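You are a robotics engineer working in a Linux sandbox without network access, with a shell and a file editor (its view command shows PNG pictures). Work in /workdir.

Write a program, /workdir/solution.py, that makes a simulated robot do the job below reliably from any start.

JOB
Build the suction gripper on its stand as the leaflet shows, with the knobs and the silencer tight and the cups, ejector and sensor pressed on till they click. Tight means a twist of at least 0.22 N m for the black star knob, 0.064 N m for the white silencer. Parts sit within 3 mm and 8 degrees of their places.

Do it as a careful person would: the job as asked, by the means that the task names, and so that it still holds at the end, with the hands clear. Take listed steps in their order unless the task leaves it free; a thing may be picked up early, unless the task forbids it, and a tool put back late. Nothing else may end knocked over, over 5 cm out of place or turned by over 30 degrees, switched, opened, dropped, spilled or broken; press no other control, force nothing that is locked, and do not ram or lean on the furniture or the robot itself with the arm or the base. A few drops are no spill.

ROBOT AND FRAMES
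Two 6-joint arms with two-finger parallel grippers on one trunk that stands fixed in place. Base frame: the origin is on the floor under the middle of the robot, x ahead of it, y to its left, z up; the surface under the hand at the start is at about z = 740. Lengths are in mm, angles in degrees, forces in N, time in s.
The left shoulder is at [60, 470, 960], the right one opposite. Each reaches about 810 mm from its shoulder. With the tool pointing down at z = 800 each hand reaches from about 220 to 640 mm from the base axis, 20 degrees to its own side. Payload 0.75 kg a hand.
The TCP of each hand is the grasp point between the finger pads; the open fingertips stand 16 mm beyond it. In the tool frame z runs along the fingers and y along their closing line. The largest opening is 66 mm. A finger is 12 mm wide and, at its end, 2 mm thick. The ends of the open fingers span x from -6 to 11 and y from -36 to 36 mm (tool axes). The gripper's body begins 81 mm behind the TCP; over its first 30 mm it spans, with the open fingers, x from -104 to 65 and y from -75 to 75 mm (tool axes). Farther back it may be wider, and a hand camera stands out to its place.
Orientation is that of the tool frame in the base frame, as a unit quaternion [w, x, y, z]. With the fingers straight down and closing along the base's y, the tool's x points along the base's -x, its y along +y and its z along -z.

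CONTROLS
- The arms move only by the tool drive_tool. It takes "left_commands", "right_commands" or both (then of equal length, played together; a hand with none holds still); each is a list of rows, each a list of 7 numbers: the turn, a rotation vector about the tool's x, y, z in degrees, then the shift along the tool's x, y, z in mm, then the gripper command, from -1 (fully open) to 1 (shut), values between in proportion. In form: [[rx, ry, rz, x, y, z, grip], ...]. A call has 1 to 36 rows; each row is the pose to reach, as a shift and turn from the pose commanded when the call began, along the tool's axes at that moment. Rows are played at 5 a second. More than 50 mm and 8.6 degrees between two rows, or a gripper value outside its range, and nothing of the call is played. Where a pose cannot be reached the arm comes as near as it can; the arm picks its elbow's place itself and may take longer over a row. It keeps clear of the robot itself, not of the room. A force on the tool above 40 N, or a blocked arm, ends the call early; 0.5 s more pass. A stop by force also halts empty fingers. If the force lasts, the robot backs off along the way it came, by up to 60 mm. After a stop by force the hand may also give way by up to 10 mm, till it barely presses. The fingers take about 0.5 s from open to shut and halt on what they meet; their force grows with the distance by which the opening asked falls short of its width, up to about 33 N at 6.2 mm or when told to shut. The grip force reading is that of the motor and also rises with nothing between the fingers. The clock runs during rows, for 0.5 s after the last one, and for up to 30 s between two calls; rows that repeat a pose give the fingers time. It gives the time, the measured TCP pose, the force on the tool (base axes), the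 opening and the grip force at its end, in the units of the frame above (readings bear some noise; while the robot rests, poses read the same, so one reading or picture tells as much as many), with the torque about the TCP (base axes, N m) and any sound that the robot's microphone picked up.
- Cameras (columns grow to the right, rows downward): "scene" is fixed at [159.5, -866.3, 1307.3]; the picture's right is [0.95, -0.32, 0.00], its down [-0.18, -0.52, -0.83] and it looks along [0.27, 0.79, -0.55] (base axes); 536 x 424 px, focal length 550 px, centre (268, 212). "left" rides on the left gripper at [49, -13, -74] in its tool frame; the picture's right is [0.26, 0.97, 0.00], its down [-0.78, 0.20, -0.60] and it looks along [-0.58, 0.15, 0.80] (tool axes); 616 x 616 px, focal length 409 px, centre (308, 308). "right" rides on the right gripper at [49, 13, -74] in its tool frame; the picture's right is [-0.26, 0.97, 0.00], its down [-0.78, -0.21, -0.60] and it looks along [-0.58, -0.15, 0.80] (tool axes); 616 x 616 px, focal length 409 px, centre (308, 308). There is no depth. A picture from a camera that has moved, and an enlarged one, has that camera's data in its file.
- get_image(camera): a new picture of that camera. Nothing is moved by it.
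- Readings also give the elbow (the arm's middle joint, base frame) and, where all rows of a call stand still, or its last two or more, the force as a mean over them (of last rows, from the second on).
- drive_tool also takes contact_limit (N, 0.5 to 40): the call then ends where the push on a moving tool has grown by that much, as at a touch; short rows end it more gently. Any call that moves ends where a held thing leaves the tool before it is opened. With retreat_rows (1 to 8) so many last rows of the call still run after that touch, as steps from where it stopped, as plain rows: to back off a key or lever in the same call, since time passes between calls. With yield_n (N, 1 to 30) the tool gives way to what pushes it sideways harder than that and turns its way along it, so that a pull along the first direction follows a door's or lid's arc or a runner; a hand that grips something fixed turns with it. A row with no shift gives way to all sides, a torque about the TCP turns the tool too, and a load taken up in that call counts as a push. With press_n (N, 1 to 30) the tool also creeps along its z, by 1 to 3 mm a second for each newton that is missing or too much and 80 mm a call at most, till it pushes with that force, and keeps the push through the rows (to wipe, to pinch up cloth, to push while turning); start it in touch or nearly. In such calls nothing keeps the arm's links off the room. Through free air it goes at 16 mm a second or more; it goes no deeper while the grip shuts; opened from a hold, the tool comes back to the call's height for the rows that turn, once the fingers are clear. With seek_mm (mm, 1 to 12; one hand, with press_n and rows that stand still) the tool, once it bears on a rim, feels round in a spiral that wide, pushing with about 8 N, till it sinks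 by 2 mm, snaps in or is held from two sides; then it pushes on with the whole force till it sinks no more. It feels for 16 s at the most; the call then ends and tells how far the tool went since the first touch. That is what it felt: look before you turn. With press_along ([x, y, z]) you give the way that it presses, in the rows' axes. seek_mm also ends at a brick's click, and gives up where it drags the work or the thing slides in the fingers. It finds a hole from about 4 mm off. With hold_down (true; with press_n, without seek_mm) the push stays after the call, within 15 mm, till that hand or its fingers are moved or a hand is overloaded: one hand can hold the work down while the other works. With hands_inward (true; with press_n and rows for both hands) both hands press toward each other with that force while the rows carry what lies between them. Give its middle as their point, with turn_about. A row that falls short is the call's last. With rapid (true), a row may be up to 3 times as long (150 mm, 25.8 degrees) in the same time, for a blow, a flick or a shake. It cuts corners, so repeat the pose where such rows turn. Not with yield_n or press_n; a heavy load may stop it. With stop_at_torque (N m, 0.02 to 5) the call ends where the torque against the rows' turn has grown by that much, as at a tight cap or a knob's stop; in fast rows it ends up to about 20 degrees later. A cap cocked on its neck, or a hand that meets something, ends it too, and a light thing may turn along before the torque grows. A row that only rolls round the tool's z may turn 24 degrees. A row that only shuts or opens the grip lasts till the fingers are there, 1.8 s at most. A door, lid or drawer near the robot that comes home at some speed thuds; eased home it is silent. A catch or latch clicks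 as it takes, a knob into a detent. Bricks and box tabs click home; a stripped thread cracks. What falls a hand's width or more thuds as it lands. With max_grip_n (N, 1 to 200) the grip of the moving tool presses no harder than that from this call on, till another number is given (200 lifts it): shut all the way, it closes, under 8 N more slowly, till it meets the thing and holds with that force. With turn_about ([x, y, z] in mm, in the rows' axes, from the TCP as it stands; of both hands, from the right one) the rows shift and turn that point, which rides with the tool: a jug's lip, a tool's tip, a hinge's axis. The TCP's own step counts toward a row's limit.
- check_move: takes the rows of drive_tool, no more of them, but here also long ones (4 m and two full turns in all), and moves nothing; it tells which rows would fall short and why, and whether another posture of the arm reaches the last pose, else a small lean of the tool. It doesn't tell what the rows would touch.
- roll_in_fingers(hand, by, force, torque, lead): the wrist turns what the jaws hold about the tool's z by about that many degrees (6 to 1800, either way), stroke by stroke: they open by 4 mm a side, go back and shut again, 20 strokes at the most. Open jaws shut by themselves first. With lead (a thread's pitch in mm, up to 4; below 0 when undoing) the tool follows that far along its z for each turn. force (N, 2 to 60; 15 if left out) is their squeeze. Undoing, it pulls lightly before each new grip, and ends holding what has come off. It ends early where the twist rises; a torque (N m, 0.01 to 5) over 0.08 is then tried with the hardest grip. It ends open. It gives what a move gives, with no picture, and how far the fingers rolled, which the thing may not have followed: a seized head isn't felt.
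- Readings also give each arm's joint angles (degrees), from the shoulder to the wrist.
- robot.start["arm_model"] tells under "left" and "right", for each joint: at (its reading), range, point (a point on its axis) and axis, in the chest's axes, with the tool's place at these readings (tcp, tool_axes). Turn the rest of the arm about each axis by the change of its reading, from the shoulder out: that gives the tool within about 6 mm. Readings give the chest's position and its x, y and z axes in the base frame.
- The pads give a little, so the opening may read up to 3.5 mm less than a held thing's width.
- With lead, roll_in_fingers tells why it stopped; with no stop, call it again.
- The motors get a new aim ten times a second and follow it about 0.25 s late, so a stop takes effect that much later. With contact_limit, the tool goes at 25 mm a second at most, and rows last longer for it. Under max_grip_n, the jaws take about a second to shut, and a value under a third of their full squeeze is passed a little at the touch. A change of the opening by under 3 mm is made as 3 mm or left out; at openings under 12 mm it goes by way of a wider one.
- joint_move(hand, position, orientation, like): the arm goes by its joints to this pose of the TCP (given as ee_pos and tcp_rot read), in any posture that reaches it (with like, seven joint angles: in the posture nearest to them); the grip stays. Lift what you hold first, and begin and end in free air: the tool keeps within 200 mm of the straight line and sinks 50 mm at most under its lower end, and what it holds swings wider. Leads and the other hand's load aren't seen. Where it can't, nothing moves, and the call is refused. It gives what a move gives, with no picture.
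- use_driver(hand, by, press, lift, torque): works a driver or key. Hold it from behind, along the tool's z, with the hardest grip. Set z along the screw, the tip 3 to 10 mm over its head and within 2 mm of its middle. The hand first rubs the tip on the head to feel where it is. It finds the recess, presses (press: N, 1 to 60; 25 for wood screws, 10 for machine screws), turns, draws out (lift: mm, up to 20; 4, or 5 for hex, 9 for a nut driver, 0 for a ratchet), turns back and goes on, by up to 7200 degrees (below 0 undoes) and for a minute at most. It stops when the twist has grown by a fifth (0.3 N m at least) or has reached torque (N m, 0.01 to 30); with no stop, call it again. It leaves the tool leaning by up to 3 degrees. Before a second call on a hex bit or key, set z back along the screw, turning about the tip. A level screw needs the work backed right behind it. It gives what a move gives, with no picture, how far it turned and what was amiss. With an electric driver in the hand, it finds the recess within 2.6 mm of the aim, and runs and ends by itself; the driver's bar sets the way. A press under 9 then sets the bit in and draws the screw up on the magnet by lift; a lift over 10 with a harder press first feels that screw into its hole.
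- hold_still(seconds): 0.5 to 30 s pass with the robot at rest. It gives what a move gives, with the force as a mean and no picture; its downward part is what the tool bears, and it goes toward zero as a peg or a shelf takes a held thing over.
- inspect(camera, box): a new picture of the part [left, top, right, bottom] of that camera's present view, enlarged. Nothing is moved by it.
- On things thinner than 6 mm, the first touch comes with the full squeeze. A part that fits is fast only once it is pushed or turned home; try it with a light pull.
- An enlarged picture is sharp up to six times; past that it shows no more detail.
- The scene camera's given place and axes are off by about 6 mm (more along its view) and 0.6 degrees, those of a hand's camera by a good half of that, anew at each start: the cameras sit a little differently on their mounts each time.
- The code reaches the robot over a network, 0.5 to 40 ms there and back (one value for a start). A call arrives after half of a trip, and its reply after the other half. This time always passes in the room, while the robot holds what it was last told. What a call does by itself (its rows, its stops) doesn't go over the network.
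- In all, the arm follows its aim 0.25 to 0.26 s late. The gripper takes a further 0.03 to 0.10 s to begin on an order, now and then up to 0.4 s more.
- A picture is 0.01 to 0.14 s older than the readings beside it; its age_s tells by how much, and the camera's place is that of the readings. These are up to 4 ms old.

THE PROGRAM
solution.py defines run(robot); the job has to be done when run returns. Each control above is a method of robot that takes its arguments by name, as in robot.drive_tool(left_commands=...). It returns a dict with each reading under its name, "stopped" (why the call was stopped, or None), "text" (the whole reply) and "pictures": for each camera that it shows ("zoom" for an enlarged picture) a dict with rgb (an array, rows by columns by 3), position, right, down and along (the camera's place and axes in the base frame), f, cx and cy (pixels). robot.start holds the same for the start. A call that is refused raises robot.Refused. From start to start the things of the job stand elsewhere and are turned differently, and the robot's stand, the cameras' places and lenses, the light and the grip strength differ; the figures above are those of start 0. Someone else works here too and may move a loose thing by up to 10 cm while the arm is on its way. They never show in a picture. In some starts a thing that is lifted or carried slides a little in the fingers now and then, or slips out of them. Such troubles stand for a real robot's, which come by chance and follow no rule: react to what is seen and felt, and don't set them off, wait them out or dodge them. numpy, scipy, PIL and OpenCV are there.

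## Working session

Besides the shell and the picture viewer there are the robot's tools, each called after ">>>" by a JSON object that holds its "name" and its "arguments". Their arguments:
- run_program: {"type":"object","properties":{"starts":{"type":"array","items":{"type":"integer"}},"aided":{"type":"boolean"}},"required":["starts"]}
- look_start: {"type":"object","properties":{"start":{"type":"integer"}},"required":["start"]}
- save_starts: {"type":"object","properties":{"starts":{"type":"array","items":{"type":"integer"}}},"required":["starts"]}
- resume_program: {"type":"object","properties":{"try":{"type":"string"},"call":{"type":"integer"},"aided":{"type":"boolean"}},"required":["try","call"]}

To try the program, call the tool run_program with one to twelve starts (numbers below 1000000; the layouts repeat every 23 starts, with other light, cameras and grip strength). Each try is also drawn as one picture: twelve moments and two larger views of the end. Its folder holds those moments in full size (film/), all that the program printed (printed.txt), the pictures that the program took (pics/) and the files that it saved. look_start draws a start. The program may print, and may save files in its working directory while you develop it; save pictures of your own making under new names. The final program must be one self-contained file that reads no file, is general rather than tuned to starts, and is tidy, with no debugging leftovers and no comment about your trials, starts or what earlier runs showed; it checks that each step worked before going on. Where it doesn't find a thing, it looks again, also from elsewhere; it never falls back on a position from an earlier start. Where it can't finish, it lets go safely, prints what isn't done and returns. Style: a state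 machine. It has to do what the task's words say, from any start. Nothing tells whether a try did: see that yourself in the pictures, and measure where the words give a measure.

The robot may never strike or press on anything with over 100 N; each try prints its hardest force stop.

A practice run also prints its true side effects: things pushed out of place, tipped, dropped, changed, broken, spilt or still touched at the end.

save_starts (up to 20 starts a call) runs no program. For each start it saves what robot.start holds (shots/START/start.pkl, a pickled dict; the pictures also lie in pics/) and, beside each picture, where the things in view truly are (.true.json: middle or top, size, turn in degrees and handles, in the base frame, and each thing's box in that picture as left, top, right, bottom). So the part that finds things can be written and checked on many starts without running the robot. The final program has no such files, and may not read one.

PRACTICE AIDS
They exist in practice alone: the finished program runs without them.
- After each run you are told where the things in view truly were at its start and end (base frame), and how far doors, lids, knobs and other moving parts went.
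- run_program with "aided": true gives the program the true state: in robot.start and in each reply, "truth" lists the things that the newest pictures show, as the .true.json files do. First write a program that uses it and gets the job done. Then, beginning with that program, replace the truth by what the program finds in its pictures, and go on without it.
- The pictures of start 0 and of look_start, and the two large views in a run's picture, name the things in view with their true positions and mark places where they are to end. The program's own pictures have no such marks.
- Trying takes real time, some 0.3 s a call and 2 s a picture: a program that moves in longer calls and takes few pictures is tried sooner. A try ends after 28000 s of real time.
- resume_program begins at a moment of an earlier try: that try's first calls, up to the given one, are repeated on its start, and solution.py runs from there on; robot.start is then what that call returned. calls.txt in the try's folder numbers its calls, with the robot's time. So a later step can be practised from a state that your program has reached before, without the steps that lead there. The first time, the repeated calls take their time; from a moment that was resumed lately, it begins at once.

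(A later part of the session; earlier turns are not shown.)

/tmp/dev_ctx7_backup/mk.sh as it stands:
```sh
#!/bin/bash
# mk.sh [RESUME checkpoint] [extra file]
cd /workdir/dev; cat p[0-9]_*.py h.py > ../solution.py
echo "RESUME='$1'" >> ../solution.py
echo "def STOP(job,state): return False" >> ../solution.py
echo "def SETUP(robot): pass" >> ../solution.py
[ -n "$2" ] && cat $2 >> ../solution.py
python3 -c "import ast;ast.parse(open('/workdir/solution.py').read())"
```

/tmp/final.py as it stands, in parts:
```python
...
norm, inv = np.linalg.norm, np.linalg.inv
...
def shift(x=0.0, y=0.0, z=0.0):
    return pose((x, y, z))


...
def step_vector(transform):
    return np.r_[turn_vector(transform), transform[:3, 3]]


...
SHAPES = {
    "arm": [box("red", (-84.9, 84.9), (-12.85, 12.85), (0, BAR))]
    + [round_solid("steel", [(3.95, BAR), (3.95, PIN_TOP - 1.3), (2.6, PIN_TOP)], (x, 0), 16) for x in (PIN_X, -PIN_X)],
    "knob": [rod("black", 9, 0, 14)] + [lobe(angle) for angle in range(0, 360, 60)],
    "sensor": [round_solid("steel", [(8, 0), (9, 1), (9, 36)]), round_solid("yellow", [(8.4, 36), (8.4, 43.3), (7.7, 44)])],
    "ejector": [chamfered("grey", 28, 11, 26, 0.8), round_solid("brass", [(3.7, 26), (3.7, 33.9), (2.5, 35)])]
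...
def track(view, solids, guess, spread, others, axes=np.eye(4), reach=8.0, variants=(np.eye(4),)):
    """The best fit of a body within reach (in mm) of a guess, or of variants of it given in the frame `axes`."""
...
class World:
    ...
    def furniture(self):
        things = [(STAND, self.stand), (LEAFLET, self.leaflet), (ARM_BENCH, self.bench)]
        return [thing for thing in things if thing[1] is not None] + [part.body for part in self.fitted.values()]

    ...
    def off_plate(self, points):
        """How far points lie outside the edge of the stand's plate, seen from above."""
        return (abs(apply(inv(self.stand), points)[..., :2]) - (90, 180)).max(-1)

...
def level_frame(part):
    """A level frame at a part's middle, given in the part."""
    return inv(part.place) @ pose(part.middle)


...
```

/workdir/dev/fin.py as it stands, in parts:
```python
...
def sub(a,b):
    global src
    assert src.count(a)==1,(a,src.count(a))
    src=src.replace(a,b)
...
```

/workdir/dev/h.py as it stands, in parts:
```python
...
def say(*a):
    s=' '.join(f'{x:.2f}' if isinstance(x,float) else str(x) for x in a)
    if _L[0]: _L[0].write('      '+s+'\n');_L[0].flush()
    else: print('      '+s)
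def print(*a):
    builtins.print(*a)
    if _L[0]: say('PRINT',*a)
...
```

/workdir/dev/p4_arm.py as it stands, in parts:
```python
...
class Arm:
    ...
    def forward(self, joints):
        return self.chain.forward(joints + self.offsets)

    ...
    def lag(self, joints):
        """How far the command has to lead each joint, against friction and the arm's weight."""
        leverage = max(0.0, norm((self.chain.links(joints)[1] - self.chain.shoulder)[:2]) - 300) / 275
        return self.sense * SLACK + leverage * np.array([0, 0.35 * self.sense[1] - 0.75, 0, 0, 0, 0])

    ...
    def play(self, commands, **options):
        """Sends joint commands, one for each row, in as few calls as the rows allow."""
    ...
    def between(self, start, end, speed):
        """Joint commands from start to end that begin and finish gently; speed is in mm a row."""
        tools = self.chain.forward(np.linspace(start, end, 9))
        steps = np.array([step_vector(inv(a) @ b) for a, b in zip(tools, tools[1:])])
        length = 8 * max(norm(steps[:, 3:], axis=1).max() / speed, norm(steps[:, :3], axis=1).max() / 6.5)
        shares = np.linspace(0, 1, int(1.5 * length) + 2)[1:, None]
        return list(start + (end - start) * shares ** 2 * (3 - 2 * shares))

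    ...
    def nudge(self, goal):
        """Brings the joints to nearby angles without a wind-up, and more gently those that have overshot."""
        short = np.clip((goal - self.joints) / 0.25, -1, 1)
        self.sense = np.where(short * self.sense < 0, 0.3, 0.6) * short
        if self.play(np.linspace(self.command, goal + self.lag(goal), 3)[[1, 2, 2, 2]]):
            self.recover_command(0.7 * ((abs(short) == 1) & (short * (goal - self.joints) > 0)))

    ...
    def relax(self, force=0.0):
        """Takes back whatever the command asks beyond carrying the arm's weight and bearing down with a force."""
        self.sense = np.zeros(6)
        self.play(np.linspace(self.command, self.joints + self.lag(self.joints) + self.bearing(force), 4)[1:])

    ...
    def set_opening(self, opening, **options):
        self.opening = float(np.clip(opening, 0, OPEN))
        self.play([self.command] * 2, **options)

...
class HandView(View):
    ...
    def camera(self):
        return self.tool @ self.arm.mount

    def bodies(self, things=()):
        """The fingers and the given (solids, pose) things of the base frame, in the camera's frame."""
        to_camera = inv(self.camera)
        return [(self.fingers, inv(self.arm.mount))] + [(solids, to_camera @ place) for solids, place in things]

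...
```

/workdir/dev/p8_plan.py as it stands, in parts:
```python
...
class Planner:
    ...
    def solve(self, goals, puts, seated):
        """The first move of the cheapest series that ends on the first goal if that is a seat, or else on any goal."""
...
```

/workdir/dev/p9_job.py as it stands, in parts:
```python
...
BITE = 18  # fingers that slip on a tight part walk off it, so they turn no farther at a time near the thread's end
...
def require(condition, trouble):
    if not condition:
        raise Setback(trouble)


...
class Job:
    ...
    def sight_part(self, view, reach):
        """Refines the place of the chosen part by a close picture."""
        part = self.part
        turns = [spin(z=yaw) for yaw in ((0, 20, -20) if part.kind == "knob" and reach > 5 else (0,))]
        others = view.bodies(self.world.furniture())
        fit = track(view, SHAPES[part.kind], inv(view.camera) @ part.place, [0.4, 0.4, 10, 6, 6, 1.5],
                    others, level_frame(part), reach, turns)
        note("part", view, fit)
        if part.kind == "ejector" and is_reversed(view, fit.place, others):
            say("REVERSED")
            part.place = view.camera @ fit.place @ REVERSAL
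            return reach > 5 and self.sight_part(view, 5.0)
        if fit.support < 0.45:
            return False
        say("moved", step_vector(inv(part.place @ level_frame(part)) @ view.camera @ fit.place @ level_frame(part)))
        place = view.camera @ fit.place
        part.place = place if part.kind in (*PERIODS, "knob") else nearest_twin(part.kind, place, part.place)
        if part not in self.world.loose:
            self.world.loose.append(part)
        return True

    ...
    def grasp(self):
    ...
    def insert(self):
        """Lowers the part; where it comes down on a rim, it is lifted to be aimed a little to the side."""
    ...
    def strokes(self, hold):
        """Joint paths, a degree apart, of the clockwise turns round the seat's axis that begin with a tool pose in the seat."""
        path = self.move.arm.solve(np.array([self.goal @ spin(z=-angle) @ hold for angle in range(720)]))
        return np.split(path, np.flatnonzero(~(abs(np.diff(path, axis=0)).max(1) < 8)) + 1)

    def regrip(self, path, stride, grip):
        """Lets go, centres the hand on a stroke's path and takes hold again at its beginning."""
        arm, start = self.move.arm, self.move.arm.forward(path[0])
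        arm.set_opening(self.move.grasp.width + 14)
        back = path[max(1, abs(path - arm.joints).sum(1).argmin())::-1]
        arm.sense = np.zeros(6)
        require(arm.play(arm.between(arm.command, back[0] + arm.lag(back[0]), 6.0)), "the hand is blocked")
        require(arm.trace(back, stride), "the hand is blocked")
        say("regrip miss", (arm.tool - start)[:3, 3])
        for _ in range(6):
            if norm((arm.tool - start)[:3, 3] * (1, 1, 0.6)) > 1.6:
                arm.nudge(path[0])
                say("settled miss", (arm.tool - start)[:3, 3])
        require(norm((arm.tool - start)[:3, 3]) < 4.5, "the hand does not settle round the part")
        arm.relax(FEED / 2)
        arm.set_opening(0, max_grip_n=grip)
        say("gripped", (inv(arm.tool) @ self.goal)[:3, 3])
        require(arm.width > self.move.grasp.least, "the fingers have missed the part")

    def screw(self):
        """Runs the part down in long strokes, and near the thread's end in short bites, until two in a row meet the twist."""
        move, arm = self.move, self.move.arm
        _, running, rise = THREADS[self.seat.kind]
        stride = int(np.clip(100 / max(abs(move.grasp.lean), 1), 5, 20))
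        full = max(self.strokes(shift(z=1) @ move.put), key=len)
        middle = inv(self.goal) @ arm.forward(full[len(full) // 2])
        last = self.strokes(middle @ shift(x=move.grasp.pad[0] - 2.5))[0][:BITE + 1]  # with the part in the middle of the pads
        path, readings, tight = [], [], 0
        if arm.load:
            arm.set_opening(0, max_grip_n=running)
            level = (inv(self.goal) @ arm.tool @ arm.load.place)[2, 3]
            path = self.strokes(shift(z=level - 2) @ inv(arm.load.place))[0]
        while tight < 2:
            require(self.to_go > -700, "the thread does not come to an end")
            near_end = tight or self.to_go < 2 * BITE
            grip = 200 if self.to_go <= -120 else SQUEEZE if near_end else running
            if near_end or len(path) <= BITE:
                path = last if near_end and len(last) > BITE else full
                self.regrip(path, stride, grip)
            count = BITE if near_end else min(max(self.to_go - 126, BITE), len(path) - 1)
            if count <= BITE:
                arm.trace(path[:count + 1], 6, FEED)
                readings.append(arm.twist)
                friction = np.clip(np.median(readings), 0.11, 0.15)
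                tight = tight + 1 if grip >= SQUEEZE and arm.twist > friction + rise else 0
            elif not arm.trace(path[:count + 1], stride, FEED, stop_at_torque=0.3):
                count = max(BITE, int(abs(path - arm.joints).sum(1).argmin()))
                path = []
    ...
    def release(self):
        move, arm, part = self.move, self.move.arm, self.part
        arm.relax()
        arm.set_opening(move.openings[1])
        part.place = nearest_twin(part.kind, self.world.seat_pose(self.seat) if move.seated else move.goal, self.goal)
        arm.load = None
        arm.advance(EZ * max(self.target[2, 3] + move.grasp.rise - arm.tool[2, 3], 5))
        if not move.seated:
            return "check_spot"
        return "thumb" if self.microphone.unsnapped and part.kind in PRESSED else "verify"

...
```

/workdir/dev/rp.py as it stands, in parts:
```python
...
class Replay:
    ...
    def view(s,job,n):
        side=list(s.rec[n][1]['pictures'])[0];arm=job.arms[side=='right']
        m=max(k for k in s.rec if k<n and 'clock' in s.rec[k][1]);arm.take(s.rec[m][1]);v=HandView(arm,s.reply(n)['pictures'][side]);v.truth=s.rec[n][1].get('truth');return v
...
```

View /workdir/m.png

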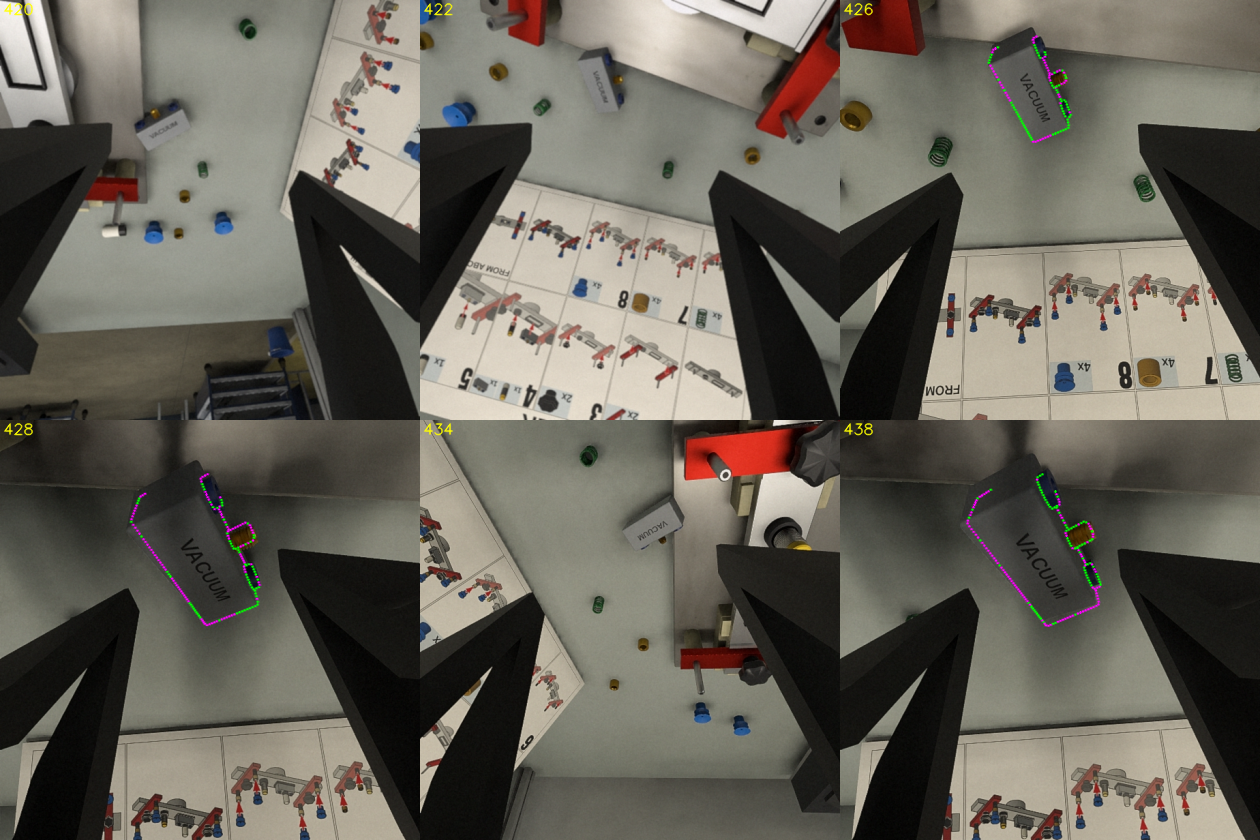

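```bash
cd /workdir/dev; grep -n -A14 "^def level_frame\|^def upward\|^def track" p*.py | cut -d- -f3- | cut -c1-170; sed -n 106,166p p8_plan.py; sed -n 236,275p p8_plan.py
```

```text
p2_vision.py:198:def track(view, solids, guess, spread, others, axes=np.eye(4), reach=8.0, variants=(np.eye(4),)):
    """The best fit of a body within reach (in mm) of a guess, or of variants of it given in the frame `axes`."""
    fits = []
    for variant in variants:
        start = guess @ axes @ variant @ inv(axes)
        slid, _ = view.slide([(solids, start), *others], reach * view.f / (guess @ axes)[2, 3])
        for begin in (slid, start) if variant is variants[0] else (slid,):
            fits.append(Fit(view, solids, guess, spread, others, (9, 5, 3, 2), axes, begin))
            if fits[-1].support > 0.88 and len(variants) == 1:
                return fits[-1]
    return max(fits, key=lambda fit: fit.support - 0.2 * min(fit.error, 2))


def on_its_hole(view, place):
    """A cross arm's pose, moved along the line of sight to its far end until its hole lies where the red is palest."""

p6_find.py:50:def level_frame(part):
    """A level frame at a part's middle, given in the part."""
    return inv(part.place) @ pose(part.middle)


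class Finder:
    """Searches a hand's picture for the parts that rest on the table or on the stand's plate."""

    def __init__(self, view, world):
        self.view, self.world = view, world
        load = [] if view.arm.load is None else [(SHAPES[view.arm.load.kind], view.tool @ view.arm.load.place)]
        self.things = view.bodies(world.furniture() + load)
        fingers, (_, stand), *rest = self.things
        self.free = ~view.hidden([fingers, (STAND[1:], stand), *rest], 3)
        self.plate = view.hidden([(STAND[:1], stand)], 0)

p8_plan.py:74:def upward(place):
    """The way of a hand that leaves a place, for each mm of height: straight up, but aslant from under the robot's bench."""
    return EZ + EX * np.clip((OPEN_TABLE - place[0, 3]) / RISE, 0, 1.2)


class Grasp:
    """One way to hold a part: the tool's poses in the part's frame that the part's symmetry makes alike."""

    def __init__(self, kind, pinch, lean, depth):
        self.width, self.skew = pinch.width, pinch.skew
        self.lean, self.least = lean, 12.0 if kind == "cup" else self.width - 5.5  # a smaller opening shows empty fingers
        self.pad = np.array([0.0 if kind in SCREWED and abs(lean) < 10 else 2.5, 0, TIP[2] - depth])
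        tool = pinch.frame @ spin(y=lean) @ shift(*-self.pad)
        self.tools = np.array([spin(z=angle) @ tool for angle in range(0, 360, PERIODS.get(kind, 15))])
        self.rise = RISE + 26 * (self.width < 10)  # a pin stands far up between the fingers

class Planner:
    """Finds the cheapest series of moves that takes a part to its goal, by way of free spots on the table if need be."""

    def __init__(self, world, arms, part, obstacles, unrest=0.0):
        self.world, self.arms, self.obstacles = world, arms, obstacles
        bottom = apply(part.place, SKINS[part.kind])[:, 2].min()
        floor = next((level for level in (TABLE, TABLE + PLATE) if abs(level - bottom) < 5.5), bottom)
        self.part = part = Part(part.kind, shift(z=floor - bottom) @ part.place)
        self.upright = part.place[2, 2] > 0.9
        self.grasps = [grasp for grasp in GRASPS[part.kind] if abs(grasp.lean) <= 52 or not self.upright]
        self.holds = np.array([grasp.tools for grasp in self.grasps])
        self.unrest = unrest  # after failures, chance costs bring other grasps into play
        self.skews = [0] if self.upright else list(range(-48, 49, 12))
        self.sources = [shift(*part.middle) @ spin(z=skew) @ shift(*-part.middle) @ part.place for skew in self.skews]
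        if part.kind in REVERSIBLE and not self.upright:
            self.sources += [place @ shift(z=HEIGHTS[part.kind]) @ spin(y=180) for place in self.sources]
            self.skews *= 2
        askew = [[abs(skew) / 8 if abs(skew) <= grasp.skew else np.inf for grasp in self.grasps] for skew in self.skews]
        self.picks = self.price(self.sources, RISE * upward(part.place)) + np.float32(askew)[..., None]

    def spots(self):
        """Poses in which the part can be put down on the bare table."""
        kind, places = self.part.kind, []
        radius = norm(SKINS[kind] - (0, 0, HEIGHTS[kind] / 2), axis=1).max() + 14
        table = cv2.morphologyEx(np.uint8(self.world.table), cv2.MORPH_CLOSE, np.ones((5, 5)))
        roomy = cv2.distanceTransform(np.pad(table, 1), cv2.DIST_L2, 3)[1:-1, 1:-1] * CELL > min(radius, 60) + 15
        for centre in CELLS[::4, ::5][roomy[::4, ::5]]:
            if centre[0] < OPEN_TABLE or min(norm((centre - arm.chain.shoulder)[:2]) for arm in self.arms) > 600:
                continue
            for rest in RESTS[kind][:1 if self.upright else 2]:
                period = PERIODS.get(kind, 1) if rest[2, 2] > 0.9 else 360
                for yaw in range(0, period, 30):
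                    place = shift(*centre) @ spin(z=yaw) @ rest
                    if self.obstacles.clearance(apply(place, SKINS[kind][::3]), 16.0) >= 16:
                        places.append(place)
        return places

    def price(self, places, rise=RISE * EZ):
        """Costs by arm, place, grasp and tool pose, as far as reach and the table decide them."""
        holds = self.holds
        if len(places) > 60:
            return np.concatenate([self.price(places[start:start + 60], rise) for start in range(0, len(places), 60)], axis=1)
        places = np.reshape(places, (-1, 4, 4))
        costs = np.full((len(self.arms), len(places), *holds.shape[:2]), np.inf, np.float32)
        level, down = (np.einsum("pi,gvi->pgv", places[:, 2, :3], holds[..., :3, axis]) for axis in (1, 2))
        index = np.nonzero((abs(level) < 0.2) & (down < -0.55))
        tools = places[index[0]] @ holds[index[1:]]
        lowest = (tools[:, 2, :3] @ HAND_HULL.T).min(1) + tools[:, 2, 3]
        common = np.where(lowest > TABLE + 1.4, 1.5 * (1 + down[index]) + 30 * level[index] ** 2, np.inf)
        common += np.array([grasp.cost / 2 for grasp in self.grasps])[index[1]]
        for arm, row in zip(self.arms, costs):
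            raised = shift(*rise) @ tools
            stretch = np.maximum(arm.stretch(tools), arm.stretch(raised))
            near = (stretch < REACH) & np.isfinite(common)
            joints, above, stretch = arm.solve(tools[near]), arm.solve(raised[near]), stretch[near]
            cost = common[near] + 0.6 * (np.maximum(stretch - 520, 0) / 76) ** 2 + (np.maximum(stretch - 578, 0) / 12) ** 2
            cost += 0.4 * (joints[:, 5] / 180) ** 2 + 0.3 * (joints[:, 3] / 60) ** 2 + np.maximum(25 - joints[:, 4], 0) / 20
            row[tuple(each[near] for each in index)] = np.nan_to_num(cost + 0 * above[:, 0], nan=np.inf, posinf=np.inf)
        return costs

        move = self.solve([place], puts, True)
        if not direct and (move is None or move.cost > REGRASP + 1):
            spots = self.spots()
            move = self.solve([place] + spots, np.concatenate([puts, self.price(spots)], axis=1), True) or move
        return move

    def to_turn(self):
        """The best hold for turning the part where it is."""
        costs = np.float32([grasp.seat_cost + grasp.turn_cost for grasp in self.grasps])
        return self.solve([self.part.place], self.picks + costs[:, None], True)

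    def aside(self):
        """A move to an open spot, far from the stand and from the other parts."""
        others = [part.middle for part in self.world.loose]
        spots = [spot for spot in self.spots() if self.world.off_plate(spot[:3, 3]) > 100]
        crowding = [max(0, 2 - norm(others - spot[:3, 3], axis=1).min() / 70) for spot in spots]
        return self.solve(spots, self.price(spots) + np.float32(crowding)[:, None, None], False) if spots else None
```

```bash
cd /workdir/dev; cat rp.py | head -60; grep -n -A6 "def off_plate" p5_world.py; cat vn.py | head -40
```

```text
"""offline replay of a recorded run"""
from dv import *
exec(compile(open(os.path.dirname(os.path.abspath(__file__))+'/h.py').read(),'h.py','exec'))
np.set_printoptions(precision=2,suppress=True,linewidth=170)
def folder(run): return run if '/' in run else sorted(glob.glob(f'/workdir/runs/{run}*'))[0]
class Replay:
    class Refused(Exception): pass
    def __init__(s,run):
        s.dir=folder(run);s.start=pickle.load(open(s.dir+'/start.pkl','rb'));s.rec={n:(k,r) for n,k,r in pickle.load(open(s.dir+'/rec.pkl','rb'))[0]};s.n=0
        fs=sorted((f for f in glob.glob(s.dir+'/pics/*.png') if not f.split('/')[-1].startswith('000')),key=lambda f:int(f.split('/')[-1].split('_')[0]))
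        have=[(n,c) for n,(_,r) in s.rec.items() for c in r.get('pictures',{})];s.files=dict(zip(have,fs[len(fs)-len(have):]))
    def reply(s,n):
        r=dict(s.rec[n][1]);r['pictures']={c:dict(p,rgb=np.array(Image.open(s.files[n,c]).convert('RGB'))) for c,p in r.get('pictures',{}).items()};return r
    def __getattr__(s,k):
        def call(**kw):
            s.n+=1;assert s.rec[s.n][0]==k,(s.n,k,s.rec[s.n][0]);return s.reply(s.n)
        return call
    def job(s,n,state='*'):
        """the job at the last checkpoint at or before call n"""
        fs=glob.glob(s.dir+f'/ck_*_{state}.pkl');f=max((f for f in fs if int(f.split('ck_')[1].split('_')[0])<=n),key=lambda f:(int(f.split('ck_')[1].split('_')[0]),os.path.getmtime(f)))
        job,s.state=_load(f,s);s.n=_N[0];return job
    def view(s,job,n):
        side=list(s.rec[n][1]['pictures'])[0];arm=job.arms[side=='right']
        m=max(k for k in s.rec if k<n and 'clock' in s.rec[k][1]);arm.take(s.rec[m][1]);v=HandView(arm,s.reply(n)['pictures'][side]);v.truth=s.rec[n][1].get('truth');return v
sys.modules['__main__'].Refused=Replay.Refused
133:    def off_plate(self, points):
134-        """How far points lie outside the edge of the stand's plate, seen from above."""
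135-        return (abs(apply(inv(self.stand), points)[..., :2]) - (90, 180)).max(-1)
136-
137-    def in_range(self, points, margin=0.0):
138-        """Whether points lie in the region round the stand that is searched for parts."""
139-        return np.all(abs(apply(inv(self.stand), points)[..., :2] - (110, 0)) < np.add((310, TABLE_END), margin), axis=-1)
"""vn.py RUN call[:x0,y0,x1,y1] ...  -> m.png with the fits' marks"""
import sys,pickle,glob,cv2,numpy as np
from PIL import Image
run=sys.argv[1];run=run if '/' in run else sorted(glob.glob(f'/workdir/runs/{run}*'))[0]
rec,notes=pickle.load(open(run+'/rec.pkl','rb'))
first=rec[0][0]-1
def pic(n):
    fs=sorted((f for f in glob.glob(run+'/pics/*.png') if not f.split('/')[-1].startswith('000')),key=lambda f:int(f.split('/')[-1].split('_')[0]))
    have=[(c,k) for c,_,r in rec for k in r.get('pictures',{})]
    fs=fs[len(fs)-len(have):]
    return np.array(Image.open(fs[[c for c,k in have].index(n)]).convert('RGB'))
if __name__=='__main__':
    S=420;ims=[]
    for a in sys.argv[2:]:
        if a.startswith('s='): S=int(a[2:]);continue
        n,_,b=a.partition(':');raw=n.endswith('r');n=int(n.rstrip('r'));im=pic(n);x0,y0,x1,y1=map(int,b.split(',')) if b else (0,0,616,616)
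        k=S/max(x1-x0,y1-y0);im=cv2.resize(im[y0:y1,x0:x1],None,fx=k,fy=k,interpolation=cv2.INTER_AREA if k<1 else cv2.INTER_CUBIC)
        for c,tag,pts,good in notes:
            if c==n and not raw:
                for u,g in zip(pts,good): cv2.circle(im,tuple(np.int32(((u-(x0,y0)+.5)*k-.5)*16)),10,((0,255,255) if tag=='load' else (0,255,0)) if g else (255,0,255),-1,cv2.LINE_AA,4)
        cv2.putText(im,str(n),(3,14),0,.5,(255,255,0),1,cv2.LINE_AA);m=np.zeros((S,S,3),np.uint8);m[:im.shape[0],:im.shape[1]]=im[:S,:S];ims.append(m)
    cols=min(len(ims),max(1,1300//S));ims+=[0*ims[0]]*(-len(ims)%cols)
    Image.fromarray(np.vstack([np.hstack(ims[i:i+cols]) for i in range(0,len(ims),cols)])).save('/workdir/m.png')
```

```bash
cd /workdir/dev; cat > /tmp/tilt.py <<'E'
import sys;sys.path.insert(0,'/workdir/dev')
from rp import *
r=Replay('050_start21')
print(sorted(f.split('/')[-1] for f in glob.glob(r.dir+'/ck_4[2-4]*')))
job=r.job(446)
part=job.part or [p for p in job.world.loose if p.kind=='ejector'][0]
part=[p for p in job.world.loose if p.kind=='ejector'][0]
print(job.world.off_plate(part.middle),part.middle)
for n in (426,428,436,438,446,448):
    v=r.view(job,n);others=v.bodies(job.world.furniture())
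    for sp in ([0.4,0.4,10,6,6,1.5],[8,8,10,6,6,3]):
        f=track(v,SHAPES[part.kind],inv(v.camera)@part.place,sp,others,level_frame(part),5.0)
        print(n,round(f.support,2),f.count,step_vector(inv(part.place@level_frame(part))@v.camera@f.place@level_frame(part)))
E
python3 /tmp/tilt.py
```

```text
['ck_422_approach.pkl', 'ck_422_choose.pkl', 'ck_426_grasp.pkl', 'ck_428_recover.pkl', 'ck_430_look_round.pkl', 'ck_434_approach.pkl', 'ck_434_choose.pkl', 'ck_436_grasp.pkl', 'ck_438_recover.pkl', 'ck_440_look_round.pkl', 'ck_444_approach.pkl', 'ck_444_choose.pkl', 'ck_446_grasp.pkl']
20.48526950232639 [459.55 -13.64 751.4 ]
426 0.55 65 [-0.02 -0.01  0.39  0.2  -0.09  0.08]
426 0.79 99 [ 0.81  8.26 -0.61 -0.69  0.39  1.96]
428 0.37 68 [0.01 0.01 0.91 2.29 0.85 0.56]
428 0.72 134 [ 1.4   9.53 -0.86 -0.65  0.24  3.24]
436 0.52 62 [-0.01  0.01  0.24  1.21  0.78  0.04]
436 0.81 102 [-0.35 10.12 -0.77 -1.59  0.1   3.92]
438 0.45 83 [0.03 0.03 1.2  2.18 0.92 0.25]
438 0.76 147 [ 0.05 11.01 -1.03 -1.59  0.09  4.9 ]
446 0.52 54 [ 0.01  0.   -0.3  -0.22  0.01  0.15]
446 0.77 85 [ 1.38  8.03 -0.57 -0.7   0.39  2.14]
448 0.49 104 [ 0.01  0.02 -0.96 -1.59 -0.2   1.08]
448 0.52 97 [-1.53  7.93 -0.84  0.04  0.75  3.29]
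```

```bash
cd /workdir/dev && python3 - <<'E'
from ed import *
f='p9_job.py'
sub(f,'''    def regrip(self, path, stride, grip):
        """Lets go, centres the hand on a stroke's path and takes hold again at its beginning."""
        arm, start = self.move.arm, self.move.arm.forward(path[0])
        arm.set_opening(self.move.grasp.width + 14)
        back = path[max(1, abs(path - arm.joints).sum(1).argmin())::-1]
        arm.sense = np.zeros(6)
        require(arm.play(arm.between(arm.command, back[0] + arm.lag(back[0]), 6.0)), "the hand is blocked")
''','''    def regrip(self, path, first, stride, grip):
        """Lets go, turns the hand along a stroke's path to a point of it and takes hold there; gives the rest of the path."""
        arm, start = self.move.arm, self.move.arm.forward(path[first])
        arm.relax()
        arm.set_opening(self.move.grasp.width + 14)
        say("let go", (inv(arm.tool) @ self.goal)[:3, 3])
        nearest = abs(path - arm.joints).sum(1).argmin()
        back = path[np.int32(np.linspace(nearest, first, abs(nearest - first) + 2))]
        require(arm.play(arm.between(arm.command, back[0] + arm.lag(back[0]), 6.0)), "the hand is blocked")
''')
sub(f,"                arm.nudge(path[0])\n","                arm.nudge(path[first])\n")
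sub(f,'''        require(arm.width > self.move.grasp.least, "the fingers have missed the part")

    def screw''','''        require(arm.width > self.move.grasp.least, "the fingers have missed the part")
        return path[first:]

    def screw''')
sub(f,'''        middle = inv(self.goal) @ arm.forward(full[len(full) // 2])
        last = self.strokes(middle @ shift(x=move.grasp.pad[0] - 2.5))[0][:BITE + 1]  # with the part in the middle of the pads
''','''        centred = arm.solve(arm.forward(full) @ shift(x=move.grasp.pad[0] - 2.5))  # with the part in the middle of the pads
''')
sub(f,'''            if near_end or len(path) <= BITE:
                path = last if near_end and len(last) > BITE else full
                self.regrip(path, stride, grip)
''','''            if near_end:
                path = self.regrip(np.where(np.isnan(centred), full, centred), max(len(full) - BITE, 0) // 2, stride, grip)
            elif len(path) <= BITE:
                path = self.regrip(full, 0, stride, grip)
''')
sub(f,'''        arm.relax()
        arm.set_opening(move.openings[1])
        part.place = nearest''','''        arm.relax()
        arm.set_opening(max(move.openings[1], arm.width + 4))
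        part.place = nearest''')
sub(f,'''        others = view.bodies(self.world.furniture())
        fit = track(view, SHAPES[part.kind], inv(view.camera) @ part.place, [0.4, 0.4, 10, 6, 6, 1.5],
                    others, level_frame(part), reach, turns)
''','''        others, guess = view.bodies(self.world.furniture()), inv(view.camera) @ part.place
        fit = track(view, SHAPES[part.kind], guess, [0.4, 0.4, 10, 6, 6, 1.5], others, level_frame(part), reach, turns)
        if fit.support < 0.6 and abs(self.world.off_plate(part.middle)) < 40:  # it may lean on the plate's edge
            leaning = track(view, SHAPES[part.kind], guess, [8, 8, 10, 6, 6, 3], others, level_frame(part), reach)
            fit = leaning if leaning.support > 0.7 else fit
''')
E
grep -n "gaps" p8_plan.py | head; python3 fin.py /tmp/f.py; ./mk.sh ""
```

```text
169:        tool, gaps, enough = (shift(z=3) @ tool, (4,), 2.0) if seated else (tool, (7, 3.5), 6.0)
171:        for gap in gaps:
176:            options.append((3 * (1 - free / enough) ** 2 + 0.15 * (gaps[0] - gap) if free > 0.5 else np.inf, opening))
2098 lines
once: []
attrs never read: set()
unused in find_leaflet {'row'}
```

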